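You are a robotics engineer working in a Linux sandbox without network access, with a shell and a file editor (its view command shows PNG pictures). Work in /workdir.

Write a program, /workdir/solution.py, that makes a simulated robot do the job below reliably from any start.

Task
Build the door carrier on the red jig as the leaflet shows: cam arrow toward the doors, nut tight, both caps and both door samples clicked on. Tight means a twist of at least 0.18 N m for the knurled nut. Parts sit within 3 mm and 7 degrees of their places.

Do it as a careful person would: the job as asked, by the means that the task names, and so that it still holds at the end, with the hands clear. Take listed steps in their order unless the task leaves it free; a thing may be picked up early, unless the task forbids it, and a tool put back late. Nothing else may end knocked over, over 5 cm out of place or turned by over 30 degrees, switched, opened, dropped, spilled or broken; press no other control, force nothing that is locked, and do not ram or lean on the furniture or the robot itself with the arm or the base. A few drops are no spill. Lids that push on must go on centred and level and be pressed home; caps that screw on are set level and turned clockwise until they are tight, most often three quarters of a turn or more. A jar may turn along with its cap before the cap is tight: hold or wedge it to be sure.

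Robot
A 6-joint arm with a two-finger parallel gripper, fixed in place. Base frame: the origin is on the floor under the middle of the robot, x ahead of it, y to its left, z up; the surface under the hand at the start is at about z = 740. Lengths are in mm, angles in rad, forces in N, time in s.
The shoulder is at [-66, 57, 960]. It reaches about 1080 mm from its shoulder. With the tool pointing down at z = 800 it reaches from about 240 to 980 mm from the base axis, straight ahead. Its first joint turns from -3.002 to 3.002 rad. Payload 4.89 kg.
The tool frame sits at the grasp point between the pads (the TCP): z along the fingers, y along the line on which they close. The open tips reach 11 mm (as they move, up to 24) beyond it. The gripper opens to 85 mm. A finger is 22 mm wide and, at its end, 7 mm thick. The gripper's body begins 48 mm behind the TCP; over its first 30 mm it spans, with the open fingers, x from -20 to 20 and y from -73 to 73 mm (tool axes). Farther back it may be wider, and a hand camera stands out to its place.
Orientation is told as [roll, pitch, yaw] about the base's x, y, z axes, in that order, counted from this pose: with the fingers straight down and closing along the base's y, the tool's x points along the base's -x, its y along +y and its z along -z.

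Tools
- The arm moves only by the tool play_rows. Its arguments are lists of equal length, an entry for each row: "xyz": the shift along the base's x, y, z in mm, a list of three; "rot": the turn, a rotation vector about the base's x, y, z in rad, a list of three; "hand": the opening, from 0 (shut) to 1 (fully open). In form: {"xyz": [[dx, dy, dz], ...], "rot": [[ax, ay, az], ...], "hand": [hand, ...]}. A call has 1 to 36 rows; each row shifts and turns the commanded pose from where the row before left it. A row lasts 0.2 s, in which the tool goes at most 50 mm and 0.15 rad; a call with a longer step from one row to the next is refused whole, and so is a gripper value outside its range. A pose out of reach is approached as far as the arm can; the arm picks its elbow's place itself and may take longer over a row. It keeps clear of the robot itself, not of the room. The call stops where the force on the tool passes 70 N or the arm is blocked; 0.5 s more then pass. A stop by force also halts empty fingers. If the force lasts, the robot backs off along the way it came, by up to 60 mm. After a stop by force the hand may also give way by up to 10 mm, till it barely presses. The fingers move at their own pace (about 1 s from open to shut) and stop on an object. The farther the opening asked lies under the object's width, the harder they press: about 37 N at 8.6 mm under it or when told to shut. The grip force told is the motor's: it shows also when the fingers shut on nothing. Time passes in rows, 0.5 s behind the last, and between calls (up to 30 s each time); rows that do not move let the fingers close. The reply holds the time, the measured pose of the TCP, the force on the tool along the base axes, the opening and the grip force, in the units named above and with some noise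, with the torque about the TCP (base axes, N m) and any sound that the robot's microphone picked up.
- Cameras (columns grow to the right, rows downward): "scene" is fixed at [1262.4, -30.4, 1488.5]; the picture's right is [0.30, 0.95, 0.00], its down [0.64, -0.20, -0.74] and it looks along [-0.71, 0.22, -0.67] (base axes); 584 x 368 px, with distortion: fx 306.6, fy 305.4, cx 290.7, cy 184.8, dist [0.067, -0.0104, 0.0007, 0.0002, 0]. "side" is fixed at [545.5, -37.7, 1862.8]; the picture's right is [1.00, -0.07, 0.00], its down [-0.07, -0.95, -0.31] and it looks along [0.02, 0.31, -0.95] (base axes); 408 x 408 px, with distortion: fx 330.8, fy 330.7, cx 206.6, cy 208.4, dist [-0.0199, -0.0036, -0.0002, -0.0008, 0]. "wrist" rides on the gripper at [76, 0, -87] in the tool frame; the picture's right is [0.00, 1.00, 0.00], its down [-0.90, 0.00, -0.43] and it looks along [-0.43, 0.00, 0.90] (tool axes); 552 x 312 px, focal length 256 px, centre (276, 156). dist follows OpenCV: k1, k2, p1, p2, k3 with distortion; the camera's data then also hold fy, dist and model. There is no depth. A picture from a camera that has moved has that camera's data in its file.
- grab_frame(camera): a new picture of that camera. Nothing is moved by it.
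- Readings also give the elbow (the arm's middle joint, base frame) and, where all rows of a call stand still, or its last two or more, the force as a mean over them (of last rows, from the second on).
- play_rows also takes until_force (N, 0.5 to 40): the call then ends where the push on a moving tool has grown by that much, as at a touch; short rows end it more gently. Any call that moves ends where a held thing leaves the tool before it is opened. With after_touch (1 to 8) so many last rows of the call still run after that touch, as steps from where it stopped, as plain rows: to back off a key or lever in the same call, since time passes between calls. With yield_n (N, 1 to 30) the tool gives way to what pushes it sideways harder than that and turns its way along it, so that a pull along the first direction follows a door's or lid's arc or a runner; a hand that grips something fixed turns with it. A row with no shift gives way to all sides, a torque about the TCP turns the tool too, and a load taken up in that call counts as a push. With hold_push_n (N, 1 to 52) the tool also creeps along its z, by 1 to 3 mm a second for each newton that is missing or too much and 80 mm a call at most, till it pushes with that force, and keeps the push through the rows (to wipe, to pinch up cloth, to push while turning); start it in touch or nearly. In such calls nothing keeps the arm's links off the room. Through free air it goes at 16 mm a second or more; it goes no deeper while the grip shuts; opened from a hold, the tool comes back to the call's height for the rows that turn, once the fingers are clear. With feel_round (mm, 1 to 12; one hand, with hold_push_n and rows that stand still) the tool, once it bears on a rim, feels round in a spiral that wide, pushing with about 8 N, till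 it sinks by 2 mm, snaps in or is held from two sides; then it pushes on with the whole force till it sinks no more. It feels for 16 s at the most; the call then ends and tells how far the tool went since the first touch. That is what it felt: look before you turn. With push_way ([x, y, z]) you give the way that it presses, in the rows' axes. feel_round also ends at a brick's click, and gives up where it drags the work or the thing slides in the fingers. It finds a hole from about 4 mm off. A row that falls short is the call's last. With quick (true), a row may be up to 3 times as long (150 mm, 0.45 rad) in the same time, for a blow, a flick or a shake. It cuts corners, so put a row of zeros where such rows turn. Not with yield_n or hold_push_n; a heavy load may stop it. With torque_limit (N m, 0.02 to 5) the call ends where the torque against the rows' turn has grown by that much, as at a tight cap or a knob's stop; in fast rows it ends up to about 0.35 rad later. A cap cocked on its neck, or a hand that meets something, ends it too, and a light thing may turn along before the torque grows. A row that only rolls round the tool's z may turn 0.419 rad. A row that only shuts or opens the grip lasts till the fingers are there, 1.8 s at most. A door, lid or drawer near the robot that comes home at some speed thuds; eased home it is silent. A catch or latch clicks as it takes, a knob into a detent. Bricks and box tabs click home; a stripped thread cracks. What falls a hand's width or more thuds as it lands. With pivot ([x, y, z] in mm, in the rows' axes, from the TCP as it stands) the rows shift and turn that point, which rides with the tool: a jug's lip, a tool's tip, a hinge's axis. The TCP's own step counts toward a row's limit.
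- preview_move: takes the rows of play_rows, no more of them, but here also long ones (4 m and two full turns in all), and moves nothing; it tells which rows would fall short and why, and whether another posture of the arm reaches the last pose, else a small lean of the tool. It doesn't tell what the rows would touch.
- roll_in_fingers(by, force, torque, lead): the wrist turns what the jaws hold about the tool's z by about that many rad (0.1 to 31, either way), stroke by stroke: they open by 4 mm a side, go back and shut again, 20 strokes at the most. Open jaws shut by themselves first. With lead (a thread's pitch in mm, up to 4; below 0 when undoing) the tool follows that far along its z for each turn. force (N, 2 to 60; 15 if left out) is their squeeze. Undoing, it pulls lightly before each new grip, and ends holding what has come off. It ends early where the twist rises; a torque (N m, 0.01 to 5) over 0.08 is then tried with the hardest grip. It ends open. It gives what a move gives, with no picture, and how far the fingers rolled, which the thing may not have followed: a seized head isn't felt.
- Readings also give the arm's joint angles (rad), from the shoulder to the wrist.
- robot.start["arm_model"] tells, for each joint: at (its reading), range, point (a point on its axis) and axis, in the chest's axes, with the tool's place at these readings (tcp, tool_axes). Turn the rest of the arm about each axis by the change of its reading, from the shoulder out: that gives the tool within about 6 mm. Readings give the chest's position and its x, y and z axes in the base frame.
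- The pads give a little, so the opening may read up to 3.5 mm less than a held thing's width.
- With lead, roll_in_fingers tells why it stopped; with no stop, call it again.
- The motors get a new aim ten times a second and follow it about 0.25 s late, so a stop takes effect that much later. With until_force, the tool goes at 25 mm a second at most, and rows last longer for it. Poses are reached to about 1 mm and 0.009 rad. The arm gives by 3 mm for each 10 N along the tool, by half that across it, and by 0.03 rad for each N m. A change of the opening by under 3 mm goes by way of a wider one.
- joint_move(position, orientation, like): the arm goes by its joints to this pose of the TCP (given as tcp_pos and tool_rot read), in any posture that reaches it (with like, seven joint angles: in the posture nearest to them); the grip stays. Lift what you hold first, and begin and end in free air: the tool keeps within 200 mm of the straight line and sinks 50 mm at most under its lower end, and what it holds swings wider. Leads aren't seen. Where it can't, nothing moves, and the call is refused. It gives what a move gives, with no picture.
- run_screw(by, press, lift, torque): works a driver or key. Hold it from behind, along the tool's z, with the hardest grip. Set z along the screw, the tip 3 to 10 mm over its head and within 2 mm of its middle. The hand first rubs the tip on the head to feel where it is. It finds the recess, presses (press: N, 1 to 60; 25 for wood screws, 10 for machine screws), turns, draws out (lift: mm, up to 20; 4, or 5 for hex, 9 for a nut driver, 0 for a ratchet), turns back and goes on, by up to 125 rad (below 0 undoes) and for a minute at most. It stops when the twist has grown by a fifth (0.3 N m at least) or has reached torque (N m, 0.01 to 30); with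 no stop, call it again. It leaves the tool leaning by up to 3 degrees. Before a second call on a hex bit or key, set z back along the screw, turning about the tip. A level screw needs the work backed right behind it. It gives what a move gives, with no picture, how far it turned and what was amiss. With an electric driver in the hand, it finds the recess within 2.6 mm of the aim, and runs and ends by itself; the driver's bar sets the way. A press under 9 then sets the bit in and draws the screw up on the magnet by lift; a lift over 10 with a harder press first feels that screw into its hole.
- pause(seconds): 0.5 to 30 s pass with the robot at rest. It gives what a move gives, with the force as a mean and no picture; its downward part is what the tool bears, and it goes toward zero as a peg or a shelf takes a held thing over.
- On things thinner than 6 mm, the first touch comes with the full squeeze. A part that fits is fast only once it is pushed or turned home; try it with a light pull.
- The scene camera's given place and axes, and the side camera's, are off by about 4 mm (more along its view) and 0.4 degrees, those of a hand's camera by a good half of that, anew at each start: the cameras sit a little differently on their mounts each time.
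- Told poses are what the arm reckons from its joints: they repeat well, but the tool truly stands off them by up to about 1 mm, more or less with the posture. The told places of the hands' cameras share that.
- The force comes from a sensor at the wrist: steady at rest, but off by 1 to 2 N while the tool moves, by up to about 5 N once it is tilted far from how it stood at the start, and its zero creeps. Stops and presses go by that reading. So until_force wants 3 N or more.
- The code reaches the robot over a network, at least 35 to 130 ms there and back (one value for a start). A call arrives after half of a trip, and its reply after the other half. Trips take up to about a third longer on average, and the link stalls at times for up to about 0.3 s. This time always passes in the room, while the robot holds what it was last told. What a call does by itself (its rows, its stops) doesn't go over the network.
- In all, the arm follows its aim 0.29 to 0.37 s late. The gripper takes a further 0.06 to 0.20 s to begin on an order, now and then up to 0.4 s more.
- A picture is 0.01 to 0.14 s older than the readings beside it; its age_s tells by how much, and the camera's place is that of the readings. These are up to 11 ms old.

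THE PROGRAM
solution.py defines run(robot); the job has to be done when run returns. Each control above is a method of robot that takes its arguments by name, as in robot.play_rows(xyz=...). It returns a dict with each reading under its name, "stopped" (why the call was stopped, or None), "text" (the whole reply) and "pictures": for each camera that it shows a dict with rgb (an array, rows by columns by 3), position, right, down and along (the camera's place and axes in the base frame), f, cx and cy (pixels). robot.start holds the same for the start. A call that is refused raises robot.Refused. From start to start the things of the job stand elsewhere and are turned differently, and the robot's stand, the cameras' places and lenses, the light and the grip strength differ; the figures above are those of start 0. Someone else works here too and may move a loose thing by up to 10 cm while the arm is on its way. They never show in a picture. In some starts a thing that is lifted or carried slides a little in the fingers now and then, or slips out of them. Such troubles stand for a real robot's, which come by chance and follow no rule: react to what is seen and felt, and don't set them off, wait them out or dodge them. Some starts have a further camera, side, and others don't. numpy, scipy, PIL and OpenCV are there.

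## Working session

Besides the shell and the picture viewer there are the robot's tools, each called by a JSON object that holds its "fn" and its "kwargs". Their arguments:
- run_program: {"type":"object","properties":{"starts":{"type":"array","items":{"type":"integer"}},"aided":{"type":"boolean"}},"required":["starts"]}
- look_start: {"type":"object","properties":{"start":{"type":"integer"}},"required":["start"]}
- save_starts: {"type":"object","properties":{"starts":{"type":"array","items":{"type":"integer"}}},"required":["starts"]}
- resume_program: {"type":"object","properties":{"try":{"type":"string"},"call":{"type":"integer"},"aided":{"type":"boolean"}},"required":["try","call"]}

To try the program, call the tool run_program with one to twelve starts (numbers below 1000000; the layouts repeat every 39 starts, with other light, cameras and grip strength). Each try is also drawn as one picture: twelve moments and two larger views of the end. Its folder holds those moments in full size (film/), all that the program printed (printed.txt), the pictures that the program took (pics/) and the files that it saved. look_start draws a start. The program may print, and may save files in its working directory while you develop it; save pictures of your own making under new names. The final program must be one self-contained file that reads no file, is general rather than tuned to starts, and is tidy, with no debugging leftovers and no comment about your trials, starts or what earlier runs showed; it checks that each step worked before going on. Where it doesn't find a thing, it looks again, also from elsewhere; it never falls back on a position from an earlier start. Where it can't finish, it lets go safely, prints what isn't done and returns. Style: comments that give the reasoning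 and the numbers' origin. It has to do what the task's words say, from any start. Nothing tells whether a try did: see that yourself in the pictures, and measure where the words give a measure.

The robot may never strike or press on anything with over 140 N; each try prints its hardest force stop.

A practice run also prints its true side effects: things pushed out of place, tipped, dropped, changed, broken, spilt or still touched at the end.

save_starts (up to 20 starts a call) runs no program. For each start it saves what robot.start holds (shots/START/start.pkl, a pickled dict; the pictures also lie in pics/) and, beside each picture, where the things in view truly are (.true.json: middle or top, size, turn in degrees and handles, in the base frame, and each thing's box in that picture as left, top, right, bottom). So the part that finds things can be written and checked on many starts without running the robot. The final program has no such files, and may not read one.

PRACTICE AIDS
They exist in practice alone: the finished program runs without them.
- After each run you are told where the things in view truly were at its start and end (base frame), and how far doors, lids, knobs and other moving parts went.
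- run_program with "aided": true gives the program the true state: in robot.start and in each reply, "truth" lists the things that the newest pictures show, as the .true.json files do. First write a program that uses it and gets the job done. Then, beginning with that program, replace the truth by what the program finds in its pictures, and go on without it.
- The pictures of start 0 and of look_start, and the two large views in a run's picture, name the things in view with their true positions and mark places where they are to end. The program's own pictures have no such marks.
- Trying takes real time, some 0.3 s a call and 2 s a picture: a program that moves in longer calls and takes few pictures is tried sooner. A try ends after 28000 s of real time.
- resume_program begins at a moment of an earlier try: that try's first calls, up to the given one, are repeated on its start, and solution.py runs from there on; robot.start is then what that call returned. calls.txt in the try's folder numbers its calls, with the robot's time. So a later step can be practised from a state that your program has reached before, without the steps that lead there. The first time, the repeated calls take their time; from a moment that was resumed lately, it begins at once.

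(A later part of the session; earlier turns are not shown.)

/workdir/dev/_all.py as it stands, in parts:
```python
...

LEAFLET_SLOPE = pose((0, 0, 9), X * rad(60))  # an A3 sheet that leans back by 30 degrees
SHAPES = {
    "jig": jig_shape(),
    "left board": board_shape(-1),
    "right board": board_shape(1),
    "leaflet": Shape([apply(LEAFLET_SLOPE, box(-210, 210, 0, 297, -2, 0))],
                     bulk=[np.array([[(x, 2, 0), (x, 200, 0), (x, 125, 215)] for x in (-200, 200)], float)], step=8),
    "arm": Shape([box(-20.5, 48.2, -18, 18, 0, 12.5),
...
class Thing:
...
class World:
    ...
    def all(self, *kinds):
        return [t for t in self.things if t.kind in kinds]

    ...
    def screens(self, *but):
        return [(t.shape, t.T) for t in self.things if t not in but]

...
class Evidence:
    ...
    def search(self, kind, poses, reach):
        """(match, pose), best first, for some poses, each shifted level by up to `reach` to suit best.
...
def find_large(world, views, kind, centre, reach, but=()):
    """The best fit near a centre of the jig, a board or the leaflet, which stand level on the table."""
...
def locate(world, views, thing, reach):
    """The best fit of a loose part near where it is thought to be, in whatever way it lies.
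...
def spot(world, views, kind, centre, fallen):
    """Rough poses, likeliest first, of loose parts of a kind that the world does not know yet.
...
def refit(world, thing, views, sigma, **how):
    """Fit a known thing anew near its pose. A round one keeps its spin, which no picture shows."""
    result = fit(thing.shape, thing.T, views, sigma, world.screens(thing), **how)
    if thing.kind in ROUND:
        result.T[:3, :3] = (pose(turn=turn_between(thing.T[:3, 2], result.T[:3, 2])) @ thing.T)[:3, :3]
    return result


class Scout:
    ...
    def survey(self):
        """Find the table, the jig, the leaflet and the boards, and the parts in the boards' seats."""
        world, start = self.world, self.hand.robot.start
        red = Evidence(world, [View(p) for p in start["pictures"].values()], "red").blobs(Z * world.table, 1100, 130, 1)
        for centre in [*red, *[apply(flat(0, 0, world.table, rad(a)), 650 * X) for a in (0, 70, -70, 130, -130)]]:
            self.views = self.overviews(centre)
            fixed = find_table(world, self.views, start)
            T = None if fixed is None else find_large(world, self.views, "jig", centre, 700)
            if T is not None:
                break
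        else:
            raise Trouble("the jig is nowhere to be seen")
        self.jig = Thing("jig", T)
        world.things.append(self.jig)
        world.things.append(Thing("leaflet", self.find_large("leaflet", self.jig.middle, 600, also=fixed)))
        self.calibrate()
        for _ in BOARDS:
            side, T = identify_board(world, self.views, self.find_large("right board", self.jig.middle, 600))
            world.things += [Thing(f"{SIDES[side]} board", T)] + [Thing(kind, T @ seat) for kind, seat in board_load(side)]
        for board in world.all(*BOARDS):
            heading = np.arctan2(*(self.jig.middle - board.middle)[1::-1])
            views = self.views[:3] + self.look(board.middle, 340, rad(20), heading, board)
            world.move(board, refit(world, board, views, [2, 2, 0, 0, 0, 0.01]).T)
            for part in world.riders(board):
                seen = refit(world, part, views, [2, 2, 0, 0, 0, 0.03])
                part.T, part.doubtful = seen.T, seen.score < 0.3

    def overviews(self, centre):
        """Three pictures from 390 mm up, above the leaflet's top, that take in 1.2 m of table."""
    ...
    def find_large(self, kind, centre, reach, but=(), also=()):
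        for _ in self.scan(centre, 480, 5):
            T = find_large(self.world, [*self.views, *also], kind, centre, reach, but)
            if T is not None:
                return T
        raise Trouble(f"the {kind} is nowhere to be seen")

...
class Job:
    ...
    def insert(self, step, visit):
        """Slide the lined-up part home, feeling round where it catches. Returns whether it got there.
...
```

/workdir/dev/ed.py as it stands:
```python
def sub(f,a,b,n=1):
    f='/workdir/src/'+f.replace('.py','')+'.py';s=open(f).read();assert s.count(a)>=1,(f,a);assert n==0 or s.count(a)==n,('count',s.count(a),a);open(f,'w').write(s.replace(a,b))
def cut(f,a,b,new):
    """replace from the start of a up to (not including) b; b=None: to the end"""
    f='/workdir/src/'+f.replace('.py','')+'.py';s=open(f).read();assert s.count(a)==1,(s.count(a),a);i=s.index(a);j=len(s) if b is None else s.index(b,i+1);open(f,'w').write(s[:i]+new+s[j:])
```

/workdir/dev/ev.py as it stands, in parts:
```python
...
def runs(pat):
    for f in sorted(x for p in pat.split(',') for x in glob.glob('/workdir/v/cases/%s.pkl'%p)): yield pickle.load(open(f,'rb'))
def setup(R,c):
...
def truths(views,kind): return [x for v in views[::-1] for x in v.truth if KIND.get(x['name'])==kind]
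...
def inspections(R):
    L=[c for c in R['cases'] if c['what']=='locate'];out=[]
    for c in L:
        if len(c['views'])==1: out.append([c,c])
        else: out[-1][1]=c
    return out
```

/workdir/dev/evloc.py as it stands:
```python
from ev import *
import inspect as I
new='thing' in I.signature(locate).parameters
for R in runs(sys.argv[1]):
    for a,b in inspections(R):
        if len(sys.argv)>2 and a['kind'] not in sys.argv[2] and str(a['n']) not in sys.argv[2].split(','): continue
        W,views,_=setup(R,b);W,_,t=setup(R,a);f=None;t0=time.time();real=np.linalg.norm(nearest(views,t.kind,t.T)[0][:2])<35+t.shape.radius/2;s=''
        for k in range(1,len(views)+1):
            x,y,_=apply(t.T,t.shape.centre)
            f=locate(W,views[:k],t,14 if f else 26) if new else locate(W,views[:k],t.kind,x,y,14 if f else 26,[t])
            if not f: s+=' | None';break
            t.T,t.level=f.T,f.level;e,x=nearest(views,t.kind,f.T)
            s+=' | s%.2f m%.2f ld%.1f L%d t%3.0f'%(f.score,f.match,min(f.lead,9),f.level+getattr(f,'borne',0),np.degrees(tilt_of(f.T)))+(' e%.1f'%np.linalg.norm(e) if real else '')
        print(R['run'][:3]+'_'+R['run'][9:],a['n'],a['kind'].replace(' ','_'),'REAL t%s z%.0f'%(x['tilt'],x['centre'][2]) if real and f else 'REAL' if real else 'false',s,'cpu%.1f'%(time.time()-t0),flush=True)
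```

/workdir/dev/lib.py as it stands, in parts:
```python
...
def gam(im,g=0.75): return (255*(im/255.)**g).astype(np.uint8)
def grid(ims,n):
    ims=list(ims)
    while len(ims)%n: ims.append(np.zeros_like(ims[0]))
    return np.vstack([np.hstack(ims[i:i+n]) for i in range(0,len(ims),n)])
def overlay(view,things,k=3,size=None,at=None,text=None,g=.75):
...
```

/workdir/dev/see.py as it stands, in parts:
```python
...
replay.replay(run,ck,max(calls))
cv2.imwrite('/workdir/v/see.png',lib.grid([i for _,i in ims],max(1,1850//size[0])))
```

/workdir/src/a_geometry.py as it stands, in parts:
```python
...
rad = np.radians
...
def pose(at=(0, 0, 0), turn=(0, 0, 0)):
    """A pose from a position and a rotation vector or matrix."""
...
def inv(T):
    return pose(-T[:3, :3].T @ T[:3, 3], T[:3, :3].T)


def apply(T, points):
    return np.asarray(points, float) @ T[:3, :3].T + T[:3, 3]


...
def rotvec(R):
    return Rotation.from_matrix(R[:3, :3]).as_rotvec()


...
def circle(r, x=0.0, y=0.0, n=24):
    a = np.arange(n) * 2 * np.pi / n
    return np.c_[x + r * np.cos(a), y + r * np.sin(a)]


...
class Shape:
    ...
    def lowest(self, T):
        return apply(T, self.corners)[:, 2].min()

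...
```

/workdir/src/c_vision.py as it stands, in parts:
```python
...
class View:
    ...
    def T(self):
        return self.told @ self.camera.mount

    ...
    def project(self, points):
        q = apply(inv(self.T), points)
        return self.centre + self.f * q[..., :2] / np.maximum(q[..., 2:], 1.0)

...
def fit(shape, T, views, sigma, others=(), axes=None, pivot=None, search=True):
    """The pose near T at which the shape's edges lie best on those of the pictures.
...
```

```bash
cd /workdir/dev; export OMP_NUM_THREADS=1 OPENBLAS_NUM_THREADS=1; cat > cmploc.py <<'E'
import sys,re
def load(f):
    d={}
    for l in open(f):
        p=l.strip().split(' | ');h=p[0].split();k=(h[0],h[1],h[2]);last=p[-1]
        g=lambda r:float((re.search(r,last) or [0,'nan'])[1])
        d[k]=dict(real=h[3]=='REAL',tt=float(h[4][1:]) if len(h)>4 else 0,n=len(p)-1,s=g(r's([\d.]+)'),m=g(r'm(-?[\d.]+)'),ld=g(r'ld([\d.]+)'),t=g(r' t *(\d+)'),e=g(r' e([\d.]+)'),cpu=g(r'cpu([\d.]+)'),L=g(r'L(\d)'),line=l.strip())
    return d
def bad(k,c):
    tt=c['tt'];t=c['t']
    if k[2] in('nut','bush'): tt=min(tt,180-tt)
    if 'holder' in k[2]: t=tt
    return c['real'] and not(c['e']<(4 if k[2] in('damper','cam','door','arm') or 'holder' in k[2] else 2.5) and abs(tt-t)<8)
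A,B=load(sys.argv[1]),load(sys.argv[2])
for nm,D in(('old',A),('new',B)): print(nm,'real',sum(c['real'] for c in D.values()),'bad',sum(bad(k,c) for k,c in D.items()),'cpu %.0f'%sum(c['cpu'] for c in D.values()))
for k,c in B.items():
    if bad(k,c) or c['real'] and (c['s']<.5 or c['m']<.35) or not c['real'] and c['s']>.42 and c['n']>1: print(c['line'][:170])
E
(python evloc.py '020_start[1-4]*' > ../v/loc_a.txt & python evloc.py '020_start[5-9]*' > ../v/loc_b.txt; wait); cat ../v/loc_?.txt > ../v/loc_new.txt; python cmploc.py ../v/loc_old.txt ../v/loc_new.txt
```

```text
old real 138 bad 19 cpu 350
new real 138 bad 10 cpu 470
020_10 86 arm REAL t0 z791  | s0.47 m0.39 ld1.0 L1 t165 e56.5 | s0.40 m0.50 ld8.0 L1 t173 e56.6 cpu5.4
020_10 92 arm REAL t0 z791  | s0.55 m0.46 ld2.9 L1 t169 e73.9 | s0.43 m0.38 ld1.2 L1 t160 e76.3 cpu6.5
020_10 96 arm REAL t0 z791  | s0.24 m0.47 ld1.0 L2 t 90 e51.5 | s0.26 m0.59 ld1.0 L2 t 90 e44.9 cpu6.2
020_18 28 damper REAL t0 z749  | s0.61 m0.68 ld1.1 L2 t180 e1.2 | s0.35 m0.38 ld1.4 L2 t  0 e1.2 cpu3.2
020_18 134 door REAL t90 z790  | s0.79 m0.67 ld1.8 L2 t  0 e1.4 | s0.76 m0.76 ld1.7 L2 t  0 e0.8 cpu3.3
020_18 190 door REAL t90 z790  | s0.74 m0.66 ld2.2 L2 t  0 e1.3 | s0.72 m0.76 ld1.5 L2 t  0 e1.2 cpu4.0
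020_22 280 door REAL t90 z790  | s0.71 m0.66 ld2.5 L2 t  0 e1.6 | s0.71 m0.76 ld1.6 L2 t  0 e1.4 cpu3.9
020_46 158 door REAL t90 z790  | s0.77 m0.67 ld2.6 L2 t  0 e1.7 | s0.70 m0.77 ld1.7 L2 t  0 e1.5 cpu4.3
020_55 73 cap false  | s0.48 m0.37 ld1.4 L1 t 73 | s0.53 m0.26 ld1.5 L1 t 67 cpu1.3
020_55 165 door REAL t90 z790  | s0.68 m0.66 ld2.9 L2 t  0 e1.1 | s0.70 m0.76 ld1.8 L2 t  0 e1.2 cpu3.4
020_55 387 cap false  | s0.41 m0.38 ld8.3 L0 t 45 | s0.49 m0.49 ld1.2 L0 t 44 cpu1.4
020_58 32 damper REAL t0 z749  | s0.59 m0.66 ld1.1 L2 t180 e1.2 | s0.44 m0.74 ld1.5 L2 t  0 e1.0 cpu3.5
020_58 273 door REAL t90 z790  | s0.64 m0.67 ld2.4 L2 t  0 e1.2 | s0.64 m0.78 ld1.9 L2 t  0 e1.3 cpu3.7
020_66 208 nut false  | s0.37 m0.43 ld1.0 L1 t 69 | s0.46 m0.43 ld9.0 L1 t 70 cpu0.9
020_66 220 nut false  | s0.30 m0.30 ld9.0 L1 t 88 | s0.62 m0.59 ld9.0 L2 t  0 cpu2.6
020_66 240 nut false  | s0.45 m0.46 ld1.8 L1 t 71 | s0.47 m0.45 ld2.6 L1 t 74 cpu1.3
020_66 245 nut false  | s0.48 m0.43 ld1.6 L1 t 69 | s0.46 m0.42 ld1.2 L1 t 68 cpu1.6
020_66 256 nut REAL t0 z791  | s0.64 m0.41 ld1.8 L0 t  5 e5.7 cpu0.9
020_66 262 nut REAL t0 z791  | s0.83 m0.32 ld1.7 L2 t  0 e1.0 cpu1.1
020_86 36 bush REAL t0 z744  | s0.83 m0.29 ld6.3 L2 t  0 e0.7 | s0.82 m0.26 ld9.0 L2 t  0 e0.8 cpu1.7
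020_86 95 cap false  | s0.54 m0.33 ld2.0 L2 t 90 | s0.47 m0.43 ld1.8 L0 t 80 cpu2.0
020_86 117 cap false  | s0.54 m0.40 ld5.8 L0 t 97 | s0.43 m0.19 ld1.0 L0 t121 cpu2.0
020_86 121 cap false  | s0.44 m0.31 ld1.3 L0 t 77 | s0.56 m0.20 ld1.2 L0 t107 cpu1.7
020_86 388 cap false  | s0.49 m0.27 ld1.9 L1 t 49 | s0.48 m0.25 ld1.1 L1 t 95 cpu1.6
020_86 396 cap false  | s0.67 m0.20 ld1.4 L0 t111 | s0.46 m0.29 ld2.2 L0 t100 cpu2.7
```

```bash
cd /workdir/dev; export OMP_NUM_THREADS=1 OPENBLAS_NUM_THREADS=1; cat > evsee.py <<'E'
"""evsee.py k size RUN:n ...: the views of these inspections with the final fit"""
from ev import *
k=float(sys.argv[1]);sz=int(sys.argv[2]);ims=[]
for arg in sys.argv[3:]:
    run,n=arg.split(':');R=next(runs(run.replace('_','_start')))
    for a,b in inspections(R):
        if a['n']!=int(n): continue
        W,views,_=setup(R,b);W,_,t=setup(R,a);f=None
        for i in range(1,len(views)+1):
            f=locate(W,views[:i],t,14 if f else 26);t.T,t.level=f.T,f.level
        for v in views[:2]: ims.append(overlay(v,[(t.shape,f.T)],k,(sz,sz),text='%s %d %.2f'%(arg,v.n,fit(t.shape,f.T,[v],[.1]*3+[0]*3,W.screens(t)).score)))
cv2.imwrite('/workdir/v/see.png',grid(ims,max(1,1800//sz)))
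E
python evsee.py 2.2 300 020_18:28 020_58:32 020_66:240 020_66:220 020_86:36 020_55:73 020_55:387 020_86:95 020_86:388; grep -E "^020_(18 28|58 32|10 (86|92|96))" ../v/loc_old.txt
```

```text
020_10 86 arm REAL t0 z791  | s0.52 m0.46 ld1.3 L1 t173 e72.4 | s0.41 m0.51 ld4.1 L0 t169 e59.4 cpu5.1
020_10 92 arm REAL t0 z791  | s0.44 m0.42 ld1.7 L0 t170 e80.6 | s0.37 m0.39 ld9.0 L0 t168 e79.1 cpu5.2
020_10 96 arm REAL t0 z791  | s0.35 m0.35 ld9.0 L1 t173 e64.7 | s0.31 m0.44 ld3.5 L1 t173 e67.6 cpu5.3
020_18 28 damper REAL t0 z749  | s0.61 m0.68 ld1.1 L1 t180 e1.2 | s0.35 m0.38 ld1.2 L1 t  0 e1.2 cpu3.1
020_58 32 damper REAL t0 z749  | s0.59 m0.66 ld1.1 L1 t180 e1.2 | s0.44 m0.74 ld1.6 L1 t  0 e1.0 cpu3.0
```

View /workdir/v/see.png

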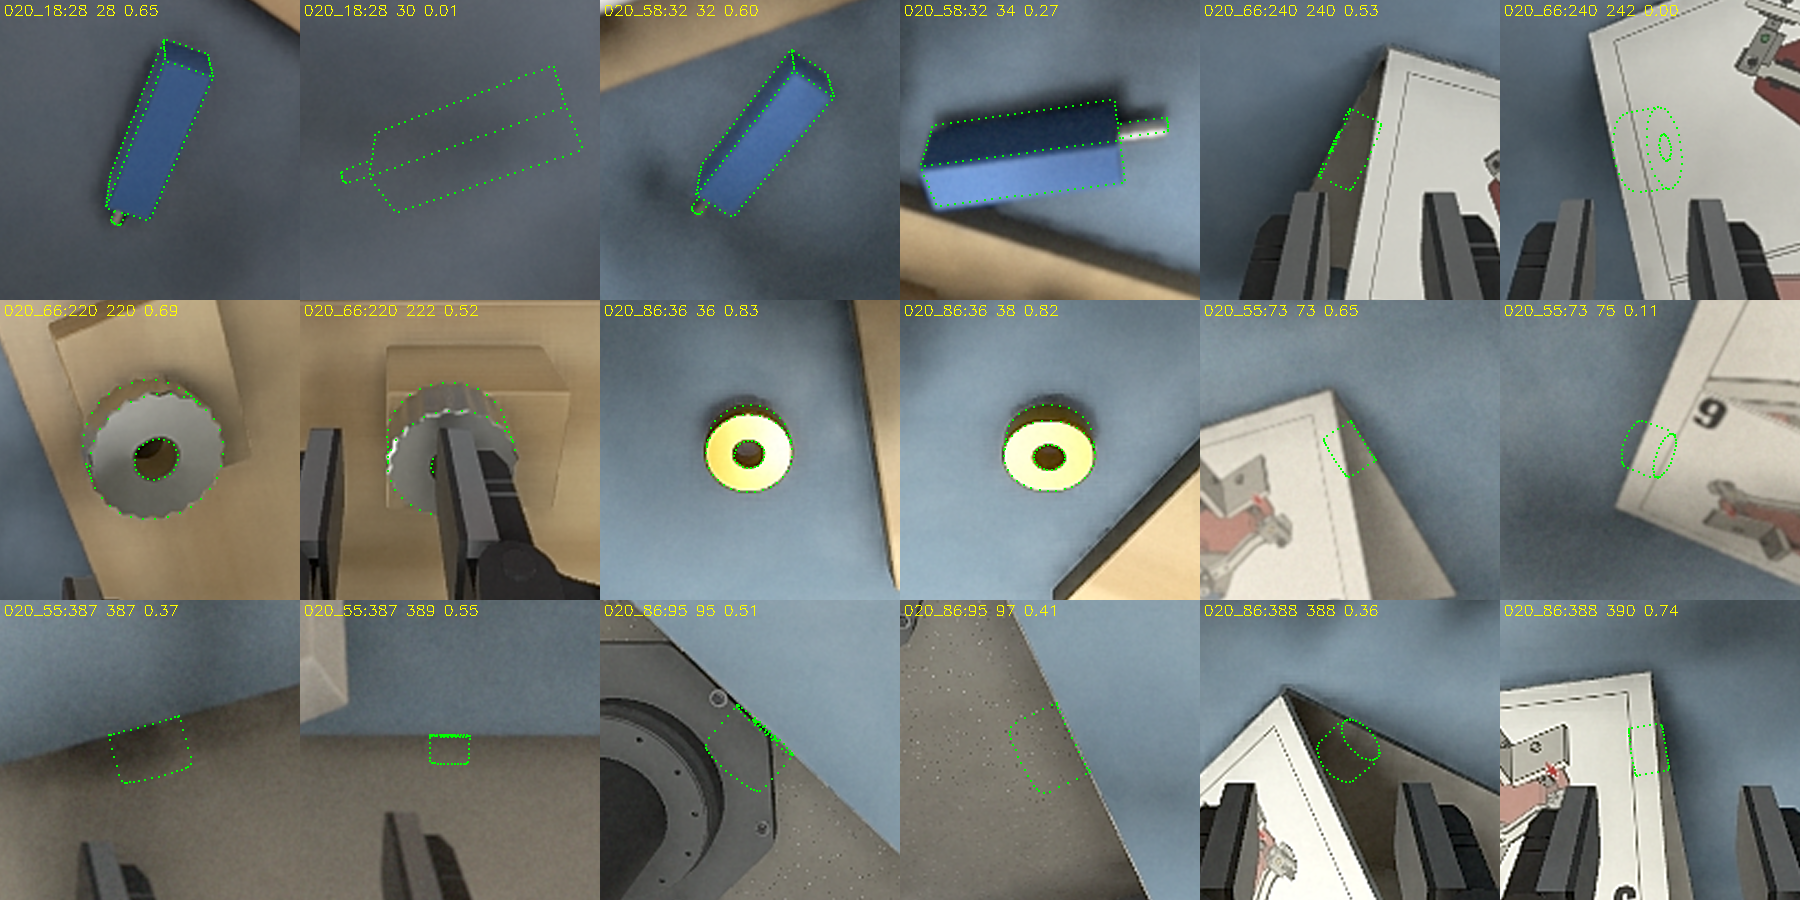

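```bash
cd /workdir/dev; export OMP_NUM_THREADS=1 OPENBLAS_NUM_THREADS=1; cat > /tmp/lf.py <<'E'
import sys;sys.path.insert(0,'/workdir/dev')
from ev import *
ims=[]
for run,n in(('020_start66',240),('020_start55',73),('020_start86',388),('020_start86',390),('020_start66',371),('020_start66',298)):
    R=next(runs(run));c=next(c for c in R['cases'] if c['views'][-1]==n);W,vs,_=setup(R,c);v=vs[-1];L=W.all('leaflet')[0]
    im=gam(v.rgb[:,:,::-1]).copy()
    def line(a,b,col):
        p=apply(L.T,np.linspace(a,b,60));p=p[(p-v.eye)@v.T[:3,2]>10]
        for u,w in v.project(p): cv2.circle(im,(int(u),int(w)),0,col,-1)
    for s in L.shape.solids:
        for r in s:
            for a,b in zip(r,np.roll(r,-1,0)): line(a,b,(0,255,0))
    for x in(-210,210):
        for y in(148,200,250,297): line((x,148.5,266),(x,y,0),(0,0,255))
    ims.append(im)
cv2.imwrite('/workdir/v/see.png',grid(ims,3))
E
python /tmp/lf.py
```

```text
(no output)
```

View /workdir/v/see.png

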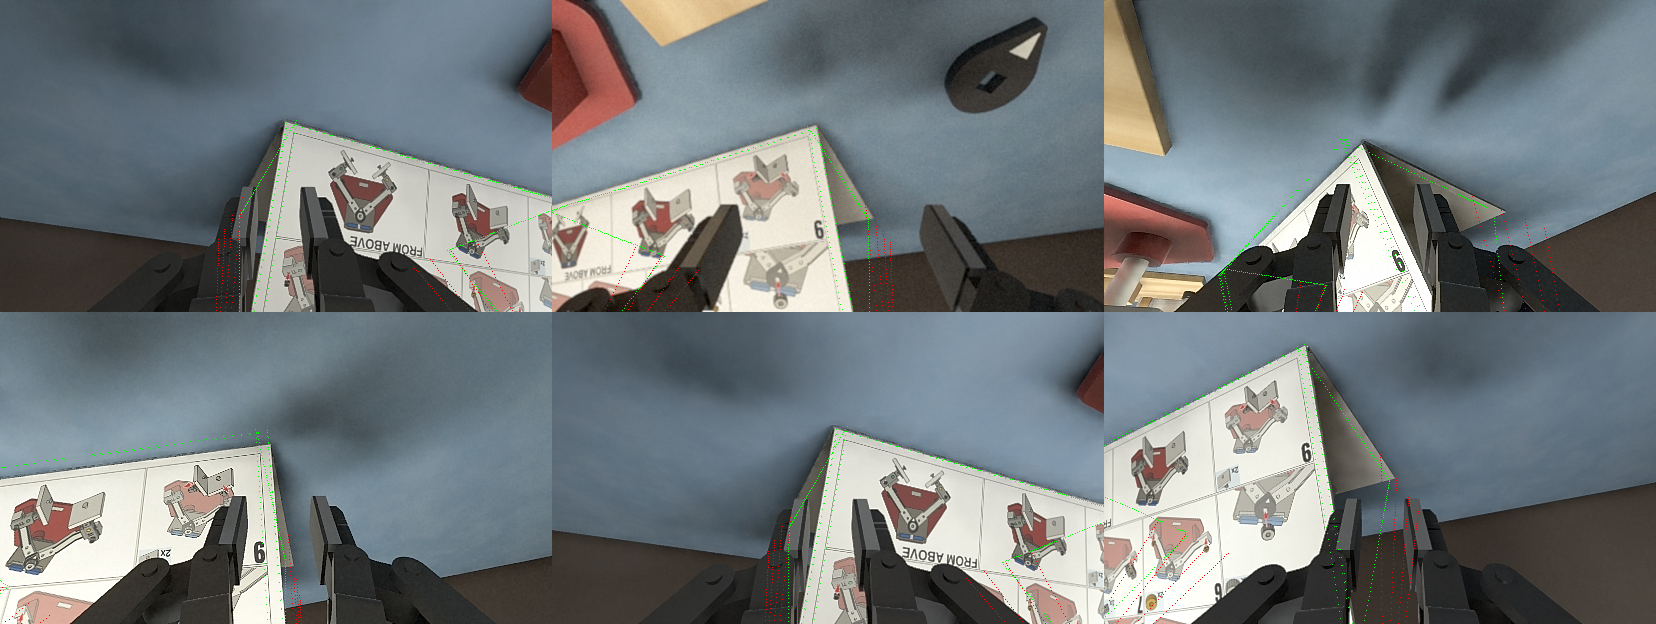

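```bash
cd /workdir/dev; export OMP_NUM_THREADS=1 OPENBLAS_NUM_THREADS=1; python - <<'E'
from ed import *
sub('b_shapes','''for x in (-200, 200)], float)], step=8),''','''for x in (-214, 214)], float)], step=8),''')
sub('b_shapes','''[[(x, 2, 0), (x, 200, 0), (x, 125, 215)]''','''[[(x, 2, 0), (x, 205, 0), (x, 125, 215)]''')
E
cat > /tmp/lf.py <<'E'
import sys;sys.path.insert(0,'/workdir/dev')
from ev import *
for R in runs('020*'):
    c=next(c for c in R['cases'] if c['what']=='spot');W,vs,_=setup(R,c);L=W.all('leaflet')[0];o=''
    for sig in([1,1,0,0,0,.003],[6,6,0,0,0,.02],[6,6,3,.01,0,.02]):
        f=refit(W,L,vs,sig,axes=L.T[:3,:3]);D=inv(L.T)@f.T;o+=' | %.2f %d %s %s'%(f.score,f.count,D[:3,3].round(1),np.degrees(rotvec(D)).round(1))
    print(R['run'],len(vs),o)
E
python /tmp/lf.py
```

```text
020_start10 9  | 0.37 244 [-1.7  1.2  0. ] [ 0.   0.  -0.2] | 0.80 247 [-3.7 -7.6  0. ] [ 0.   0.  -0.5] | 0.85 254 [-1.3 -3.3 -3.7] [ 0.  -0.  -0.3]
020_start18 9  | 0.56 277 [1.8 0.1 0. ] [0.  0.  0.3] | 0.63 272 [ 4.5 -8.2  0. ] [0.  0.  0.7] | 0.87 273 [ 2.9 -4.4 -4.9] [ 0.4 -0.   0.7]
020_start22 9  | 0.55 297 [-2.1 -2.4  0. ] [ 0.  0. -0.] | 0.72 292 [-3.2 -4.5  0. ] [ 0.   0.  -0.2] | 0.88 294 [-3.5 -1.3 -3.2] [ 0.3  0.  -0.4]
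020_start24 10  | 0.76 377 [-1.6 -2.2  0. ] [0. 0. 0.] | 0.77 376 [-2.  -2.3  0. ] [0. 0. 0.] | 0.93 374 [-1.5 -0.4 -3.2] [ 0.1 -0.  -0. ]
020_start31 10  | 0.19 396 [-0.1  0.8  0. ] [ 0.  0. -0.] | 0.74 395 [-4.7 13.2  0. ] [0. 0. 1.] | 0.93 393 [-6.1 14.8 -3.6] [0.2 0.  1.2]
020_start32 9  | 0.56 289 [0.4 3.8 0. ] [0. 0. 0.] | 0.63 306 [0.9 5.2 0. ] [ 0.   0.  -0.4] | 0.86 295 [ 0.   8.  -4.3] [ 0.5 -0.   0. ]
020_start46 9  | 0.23 299 [-0.3  0.1  0. ] [ 0.   0.  -0.2] | 0.47 276 [-5.6 -9.4  0. ] [ 0.   0.  -1.5] | 0.58 294 [-1.3 -5.4 -4.5] [ 0.2  0.  -1.5]
020_start55 9  | 0.48 352 [ 1.5 -3.2  0. ] [0. 0. 0.] | 0.75 362 [ 1.3 -5.4  0. ] [ 0.   0.  -0.2] | 0.87 355 [ 2.4 -1.3 -3.9] [ 0.2 -0.  -0.2]
020_start58 9  | 0.39 258 [-1.1  0.3  0. ] [ 0.   0.  -0.2] | 0.72 274 [  7.9 -14.1   0. ] [ 0.   0.  -0.5] | 0.88 277 [ 4.8 -9.8 -3.6] [-0.  -0.  -0.9]
020_start66 9  | 0.68 298 [-0.1 -0.7  0. ] [ 0.   0.  -0.1] | 0.73 300 [-0.1 -1.7  0. ] [0.  0.  0.1] | 0.88 302 [ 1.   2.1 -3.8] [0.3 0.  0.1]
020_start76 9  | 0.51 295 [-0.6 -0.5  0. ] [0.  0.  0.2] | 0.63 297 [-1.  -6.9  0. ] [0. 0. 0.] | 0.84 319 [-0.7 -4.6 -4.5] [0.3 0.  0.6]
020_start86 9  | 0.22 338 [-1.1  0.3  0. ] [ 0.   0.  -0.1] | 0.69 324 [ 0.4 12.8  0. ] [0.  0.  0.1] | 0.93 325 [ 0.5 14.8 -4. ] [ 0.4 -0.  -0.2]
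```

```bash
cd /workdir/dev; export OMP_NUM_THREADS=1 OPENBLAS_NUM_THREADS=1; python - <<'E'
from ed import *
sub('b_shapes','pose((0, 0, 9), X * rad(60))','pose((0, 0, 5), X * rad(60.2))')
sub('f_scout','''                part.T, part.doubtful = seen.T, seen.score < 0.3
''','''                part.T, part.doubtful = seen.T, seen.score < 0.3
        leaflet.T = refit(world, leaflet, self.views, [6, 6, 0, 0, 0, 0.02]).T
''')
sub('f_scout','''        world.things.append(Thing("leaflet", self.find_large("leaflet", self.jig.middle, 600, also=fixed)))
''','''        leaflet = Thing("leaflet", self.find_large("leaflet", self.jig.middle, 600, also=fixed))
        world.things.append(leaflet)
''')
E
python - <<'E'
import sys;sys.argv=['','../v/loc_old.txt','../v/loc_new.txt']
import io,contextlib
with contextlib.redirect_stdout(io.StringIO()): exec(open('cmploc.py').read())
r=sorted((round(c['s']+c['m'],2),c['s'],c['m'],c['L'],k[2],c['n']) for k,c in B.items() if c['real'] and not bad(k,c));print(r[:12])
r=sorted((round(c['s']+c['m'],2),c['s'],c['m'],c['L'],k[2],c['n']) for k,c in B.items() if not c['real']);print(r[::-1][:22])
E
cat > evspot.py <<'E'
from ev import *
for R in runs(sys.argv[1]):
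    first=min(c['n'] for c in R['cases'] if c['what']=='seated')
    for c in R['cases']:
        if c['what']!='spot' or len(sys.argv)>2 and c['n']<first: continue
        W,views,_=setup(R,c);k=c['kind'];t0=time.time();L=W.all('leaflet')[0]
        known=[t.middle for t in W.all(k)]
        unknown=[x for x in truths(views,k) if all(np.linalg.norm(x['centre']-m)>20 for m in known)]
        out=spot(W,views,k,c['centre'],c['n']>first);s=''
        for m,f in out:
            d=min([np.linalg.norm(x['centre']-apply(f.T,SHAPES[k].middle)) for x in unknown]+[999])
            s+=' %s%.2f/%.2f%s'%('*' if d<20+SHAPES[k].radius/4 else '',m,f.score,'^%.0f'%(SHAPES[k].lowest(f.T)-740) if SHAPES[k].lowest(f.T)>755 else '')
        print(R['run'][:3]+'_'+R['run'][9:],c['n'],k,len(views),'THERE' if unknown else '-',s,'cpu%.1f'%(time.time()-t0),flush=True)
E
(python evspot.py '020_start[1-4]*' > ../v/spot_a.txt & python evspot.py '020_start[5-9]*' > ../v/spot_b.txt; wait); cat ../v/spot_?.txt > ../v/spot.txt; wc -l ../v/spot.txt; grep THERE ../v/spot.txt | grep -v -E "THERE  \*0.[4-9]" | cut -c1-150; echo; grep -v THERE ../v/spot.txt | cut -c1-150 | awk 'NR%3==0'
```

```text
[(0.73, 0.35, 0.38, 2.0, 'damper', 2), (1.06, 0.63, 0.43, 2.0, 'nut', 1), (1.08, 0.82, 0.26, 2.0, 'bush', 2), (1.1, 0.67, 0.43, 2.0, 'nut', 1), (1.11, 0.62, 0.49, 2.0, 'nut', 2), (1.12, 0.56, 0.56, 2.0, 'damper', 4), (1.15, 0.83, 0.32, 2.0, 'nut', 1), (1.17, 0.59, 0.58, 2.0, 'nut', 2), (1.18, 0.44, 0.74, 2.0, 'damper', 2), (1.18, 0.75, 0.43, 2.0, 'cap', 2), (1.2, 0.62, 0.58, 2.0, 'nut', 2), (1.2, 0.65, 0.55, 2.0, 'damper', 2)]
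[(1.21, 0.62, 0.59, 2.0, 'nut', 2), (1.0, 0.34, 0.66, 2.0, 'nut', 1), (0.98, 0.49, 0.49, 0.0, 'cap', 2), (0.94, 0.4, 0.54, 0.0, 'cap', 1), (0.92, 0.47, 0.45, 1.0, 'nut', 2), (0.9, 0.47, 0.43, 0.0, 'cap', 2), (0.9, 0.45, 0.45, 1.0, 'nut', 1), (0.89, 0.46, 0.43, 1.0, 'nut', 2), (0.88, 0.46, 0.42, 1.0, 'nut', 2), (0.87, 0.48, 0.39, 1.0, 'nut', 1), (0.87, 0.36, 0.51, 0.0, 'cap', 1), (0.86, 0.5, 0.36, 1.0, 'nut', 1), (0.86, 0.48, 0.38, 1.0, 'nut', 1), (0.86, 0.39, 0.47, 1.0, 'nut', 2), (0.83, 0.41, 0.42, 1.0, 'nut', 2), (0.81, 0.7, 0.11, 0.0, 'cap', 1), (0.81, 0.4, 0.41, 1.0, 'nut', 2), (0.81, 0.27, 0.54, 0.0, 'cap', 2), (0.8, 0.26, 0.54, 0.0, 'cap', 2), (0.79, 0.53, 0.26, 1.0, 'cap', 2), (0.76, 0.56, 0.2, 0.0, 'cap', 2), (0.75, 0.46, 0.29, 0.0, 'cap', 2)]
236 ../v/spot.txt
020_10 32 damper 9 THERE  *0.33/0.66 cpu2.1
020_10 84 arm 2 THERE  0.73/0.21^112 0.67/0.20^100 0.60/0.22^22 *0.46/0.19^44 0.51/0.10^100 0.45/0.15^39 cpu6.4
020_18 36 damper 1 THERE  cpu0.2
020_18 38 damper 1 THERE  cpu0.2
020_18 40 damper 1 THERE  cpu0.2
020_18 42 damper 1 THERE  cpu0.2
020_31 48 cap 10 THERE  cpu2.1
020_32 18 cam 9 THERE  *0.35/0.44 0.19/0.24 0.13/0.27 0.13/0.24 0.19/0.10 cpu3.8
020_32 30 damper 9 THERE  *0.34/0.69 cpu1.9
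020_46 32 damper 9 THERE  *0.38/0.56 cpu1.5
020_55 50 cap 9 THERE  0.16/0.14 0.17/0.10 cpu1.5
020_55 60 cap 1 THERE  cpu0.3
020_55 62 cap 1 THERE  cpu0.2
020_55 65 cap 1 THERE  0.15/0.21 0.17/0.18 0.16/0.13 cpu0.3
020_55 309 cap 2 THERE  0.57/0.49^100 0.46/0.29^90 0.40/0.33^125 0.35/0.27^90 0.26/0.30^112 0.20/0.13 cpu1.0
020_55 325 cap 1 THERE  0.33/0.31^100 0.31/0.27^90 0.31/0.23^112 0.21/0.34^112 cpu0.5
020_55 334 cap 1 THERE  0.44/0.27^126 0.34/0.33^125 0.28/0.32^112 cpu0.6
020_55 337 cap 1 THERE  0.16/0.15 0.15/0.13 0.15/0.14 0.14/0.14 cpu0.5
020_55 345 cap 1 THERE  cpu0.5
020_55 347 cap 1 THERE  0.36/0.24^90 cpu0.4
020_55 349 cap 1 THERE  *0.37/0.74 0.24/0.30 0.22/0.26 0.20/0.30 0.20/0.23 0.14/0.24 cpu0.7
020_55 361 cap 1 THERE  0.31/0.46^90 cpu0.6
020_55 367 cap 1 THERE  cpu0.6
020_55 369 cap 1 THERE  0.30/0.26^90 cpu0.6
020_55 371 cap 1 THERE  0.20/0.14 0.16/0.16 0.15/0.14 0.16/0.12 cpu0.7
020_55 375 cap 1 THERE  cpu0.6
020_55 377 cap 1 THERE  0.33/0.24^126 cpu0.6
020_55 379 cap 1 THERE  0.37/0.35^100 0.13/0.18^140 cpu0.7
020_55 383 cap 1 THERE  0.43/0.18^126 cpu0.6
020_55 385 cap 1 THERE  0.36/0.25^100 0.14/0.40 0.14/0.09 cpu0.7
020_66 30 damper 9 THERE  *0.22/0.66 cpu2.2
020_66 34 bush 9 THERE  *1.15/0.82 *0.49/0.52 cpu1.9
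020_66 199 nut 1 THERE  0.31/0.41^125 0.34/0.32^112 0.28/0.32^112 0.24/0.26^90 0.30/0.11^100 cpu0.8
020_66 212 nut 1 THERE  *0.36/0.79^44 cpu0.4
020_66 214 nut 1 THERE  0.43/0.27^108 0.38/0.37^112 0.42/0.21^125 0.28/0.11^100 cpu0.5
020_66 216 nut 1 THERE  cpu0.3
020_66 224 nut 1 THERE  0.31/0.36^108 cpu0.3
020_66 226 nut 1 THERE  *0.31/0.77^44 0.42/0.32^90 cpu0.4
020_66 230 nut 1 THERE  cpu0.4
020_66 234 nut 1 THERE  0.38/0.36^125 0.27/0.18^112 0.22/0.27^100 cpu0.4
020_66 236 nut 1 THERE  cpu0.3
020_66 238 nut 1 THERE  cpu0.3
020_66 258 nut 1 THERE  0.34/0.14^108 0.26/0.06^100 0.20/0.13^125 cpu0.5
020_66 264 nut 1 THERE  cpu0.4
020_66 266 nut 1 THERE  cpu0.3
020_66 268 nut 1 THERE  0.27/0.38^100 cpu0.4
020_66 276 nut 1 THERE  0.33/0.34^108 cpu0.3
020_66 278 nut 1 THERE  0.22/0.33^108 cpu0.3
020_66 280 nut 1 THERE  0.34/0.26^125 0.28/0.11^100 cpu0.4
020_66 282 nut 1 THERE  cpu0.4
020_66 284 nut 1 THERE  cpu0.3
020_66 286 nut 1 THERE  *0.34/0.76^44 cpu0.4
020_66 292 nut 1 THERE  cpu0.4
020_66 294 nut 1 THERE  cpu0.4
020_66 296 nut 1 THERE  0.16/0.50^108 cpu0.4
020_66 300 nut 1 THERE  0.47/0.51^112 0.24/0.44^108 0.18/0.42 0.26/0.22^100 cpu0.4
020_66 302 nut 1 THERE  cpu0.4
020_66 304 nut 1 THERE  0.54/0.39^39 cpu0.3
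020_66 306 nut 1 THERE  cpu0.4
020_66 308 nut 1 THERE  0.43/0.38^39 cpu0.4
020_66 310 nut 1 THERE  0.43/0.28^39 cpu0.4
020_66 312 nut 1 THERE  0.48/0.35^39 cpu0.4
020_66 314 nut 1 THERE  cpu0.3
020_66 316 nut 1 THERE  0.60/0.31^39 cpu0.4
020_66 318 nut 1 THERE  cpu0.4
020_66 320 nut 1 THERE  cpu0.3
020_66 326 nut 1 THERE  cpu0.4
020_66 328 nut 1 THERE  cpu0.3
020_66 334 nut 1 THERE  0.53/0.46^39 cpu0.4
020_66 336 nut 1 THERE  cpu0.3
020_66 338 nut 1 THERE  0.17/0.82 cpu0.4
020_66 342 nut 1 THERE  cpu0.2
020_66 344 nut 1 THERE  cpu0.2
020_66 346 nut 1 THERE  0.54/0.40^39 cpu0.4
020_66 348 nut 1 THERE  0.54/0.50^39 cpu0.4
020_66 350 nut 1 THERE  cpu0.3
020_66 353 nut 1 THERE  0.44/0.36^125 0.37/0.42^112 0.30/0.34^108 0.37/0.18^112 0.28/0.14^100 cpu0.5
020_66 355 nut 1 THERE  0.39/0.31^125 0.40/0.28^108 0.30/0.08^100 cpu0.5
020_66 357 nut 1 THERE  0.28/0.19^108 0.15/0.32^125 cpu0.4
020_66 359 nut 1 THERE  cpu0.4
020_66 361 nut 1 THERE  0.26/0.16^112 cpu0.5
020_66 363 nut 1 THERE  0.21/0.36^108 cpu0.4
020_66 365 nut 1 THERE  0.30/0.36^108 0.28/0.19^112 0.26/0.08^100 cpu0.6
020_66 367 nut 1 THERE  cpu0.4
020_66 369 nut 1 THERE  cpu0.5
020_66 382 nut 1 THERE  0.24/0.54^108 cpu0.5
020_66 385 nut 1 THERE  *0.22/0.78^44 cpu0.5
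020_66 387 nut 1 THERE  0.42/0.20^100 0.33/0.21^125 cpu0.6
020_66 390 nut 1 THERE  0.22/0.30^108 cpu0.5
020_66 398 nut 1 THERE  cpu0.4
020_66 400 nut 1 THERE  0.22/0.38^108 cpu0.4
020_66 402 nut 1 THERE  0.38/0.29^100 0.38/0.27^108 cpu0.6
020_66 404 nut 1 THERE  cpu0.4
020_66 406 nut 1 THERE  0.34/0.21^100 cpu0.5
020_66 408 nut 1 THERE  0.31/0.31^112 0.27/0.10^100 cpu0.6
020_66 410 nut 1 THERE  cpu0.4
020_66 414 nut 1 THERE  cpu0.4
020_66 418 nut 1 THERE  cpu0.5
020_66 420 nut 1 THERE  cpu0.4
020_66 422 nut 1 THERE  cpu0.4
020_66 424 nut 1 THERE  cpu0.5
020_76 31 damper 9 THERE  *0.36/0.65 cpu2.5
020_76 39 bush 9 THERE  *0.23/0.42 cpu2.1
020_86 46 bush 1 THERE  cpu0.2
020_86 48 bush 1 THERE  cpu0.2
020_86 51 bush 1 THERE  cpu0.2
020_86 53 bush 1 THERE  cpu0.2
020_86 58 bush 1 THERE  cpu0.2
020_86 62 bush 1 THERE  cpu0.2
020_86 64 bush 1 THERE  cpu0.2
020_86 68 bush 1 THERE  cpu0.2
020_86 70 bush 1 THERE  cpu0.2
020_86 72 bush 1 THERE  cpu0.2
020_86 74 bush 1 THERE  cpu0.2
020_86 76 bush 1 THERE  cpu0.2
020_86 78 bush 1 THERE  cpu0.2
020_86 80 bush 1 THERE  cpu0.2
020_86 111 cap 1 THERE  0.20/0.17 0.18/0.15 cpu0.3
020_86 348 cap 1 THERE  cpu0.5
020_86 350 cap 1 THERE  0.21/0.23 0.16/0.31 0.17/0.21 0.15/0.22 cpu0.4
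020_86 366 cap 1 THERE  0.29/0.27^90 0.25/0.31 0.23/0.26 0.24/0.22 0.24/0.19 cpu0.5
020_86 384 cap 1 THERE  0.29/0.32^90 cpu0.4
020_86 386 cap 1 THERE  cpu0.5
020_86 392 cap 1 THERE  0.21/0.30 0.18/0.27 0.15/0.23 0.17/0.17 cpu0.5
020_86 394 cap 1 THERE  0.26/0.29 0.26/0.23 0.26/0.20 0.23/0.24 0.20/0.22 0.20/0.20 cpu0.5
020_86 408 cap 1 THERE  0.33/0.31^90 cpu0.5
020_86 410 cap 1 THERE  cpu0.4
```

```bash
cd /workdir/dev; export OMP_NUM_THREADS=1 OPENBLAS_NUM_THREADS=1; awk '$1>=72 && $1<=116' ../runs/020_start10/log.txt | grep -v "refit refind" | cut -c1-175; python evsee.py 1 450 020_10:86 020_10:92
```

```text
73 199/61   refit pick arm 0.71 294 [0.1 -0.5 0.0 0.0 0.0 -0.0] truth[0.6 0.7 -0.2] t0
77 206/61   refit pick arm 0.75 181 [-0.2 -0.3 -0.7 -0.4 0.4 -0.1] truth[0.5 1.1 -0.4] t0
78 210/61   held 36.00 [-0.7 0.0 2.7 -0.2 -0.8 0.0]
79 210/62    ! play_rows None stopped in row 8: the held thing left the tool; the commanded pose is now the measured one
79 212/62 >> left arm: the arm slipped out of the fingers
79 212/62 STOCK
82 216/62   large right board 1 [800.9 151.5 740.0] -45.20
84 219/63   large jig 2 [538.6 332.5 740.0] 128.79
84 219/64   spot arm 2 [744.0 201.0 774.0]
86 223/66   locate arm 1 0.52 0.46 lead 1.31 level True tilt 173.18 [609.3 72.5 754.8] truth[46.2 45.3 32.4] t0
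88 228/69   locate arm 2 0.41 0.51 lead 4.06 level False tilt 169.05 [619.4 82.7 761.7] truth[33.7 37.6 31.3] t0
90 235/70   spot arm 1 [844.0 283.0 755.0] [590.0 66.0 758.0] [711.0 148.0 955.0]
92 238/71   locate arm 1 0.44 0.42 lead 1.69 level False tilt 170.25 [711.2 164.9 756.5] truth[-57.9 -44.9 33.7] t0
94 242/75   locate arm 2 0.37 0.39 lead 9.00 level False tilt 168.26 [844.4 286.5 779.9] truth[-54.9 -47.3 31.7] t0
96 248/76   locate arm 1 0.35 0.35 lead 9.00 level True tilt 173.18 [749.2 194.9 766.8] truth[45.6 41.0 20.4] t0
98 252/80   locate arm 2 0.31 0.44 lead 3.53 level True tilt 173.18 [747.2 192.5 766.8] truth[47.9 43.1 20.4] t0
100 258/82   locate arm 1 0.57 0.43 lead 2.07 level False tilt 166.73 [782.8 240.8 776.5] truth[0.1 6.5 32.3] t0
102 262/87   locate arm 2 0.48 0.54 lead 1.50 level False tilt 3.77 [790.1 239.7 772.1] truth[-2.5 4.1 6.4] t0
102 262/87 PICK arm cost 0.40 lean [3.8 0.1] w 36.00 [90.0 0.0 4.5] open 49.00 to seat
105 274/88   refit pick arm 0.54 291 [-6.4 3.9 0.3 0.2 0.1 2.3] truth[1.5 2.9 6.3] t0
109 282/88   refit pick arm 0.52 181 [-2.1 -0.8 -0.1 -0.4 0.1 0.8] truth[3.2 3.0 5.9] t0
110 286/88   held 36.00 [-1.8 -0.9 -0.5 -0.6 -0.5 -0.7]
113 293/88   refit check_grip arm 0.53 181 [-0.0 0.0 -0.1 -0.0 -0.0 -0.0] truth[-3.6 0.3 6.1] t4
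113 293/88   refit check_grip arm 0.59 183 [0.0 0.0 0.1 0.1 0.8 -0.0] truth[-3.7 0.3 7.3] t4
113 293/88   refit check_grip arm 0.71 177 [-4.1 1.0 11.3 0.2 3.2 -0.3] truth[0.3 -0.2 -0.0] t4
113 293/88   refit <genexpr> jig 0.81 169 [0.8 -0.1 0.0 0.0 -0.0 -0.0] truth[0.2 -1.0 -0.2] t0
113 293/88   refit <genexpr> jig 0.83 170 [0.8 -0.0 0.0 -0.0 -0.0 -0.1] truth[0.1 -1.0 -0.2] t0
116 299/88   touch insert [-0.0 -0.0 -24.0] True [1.2 -0.4 -1.4]
```

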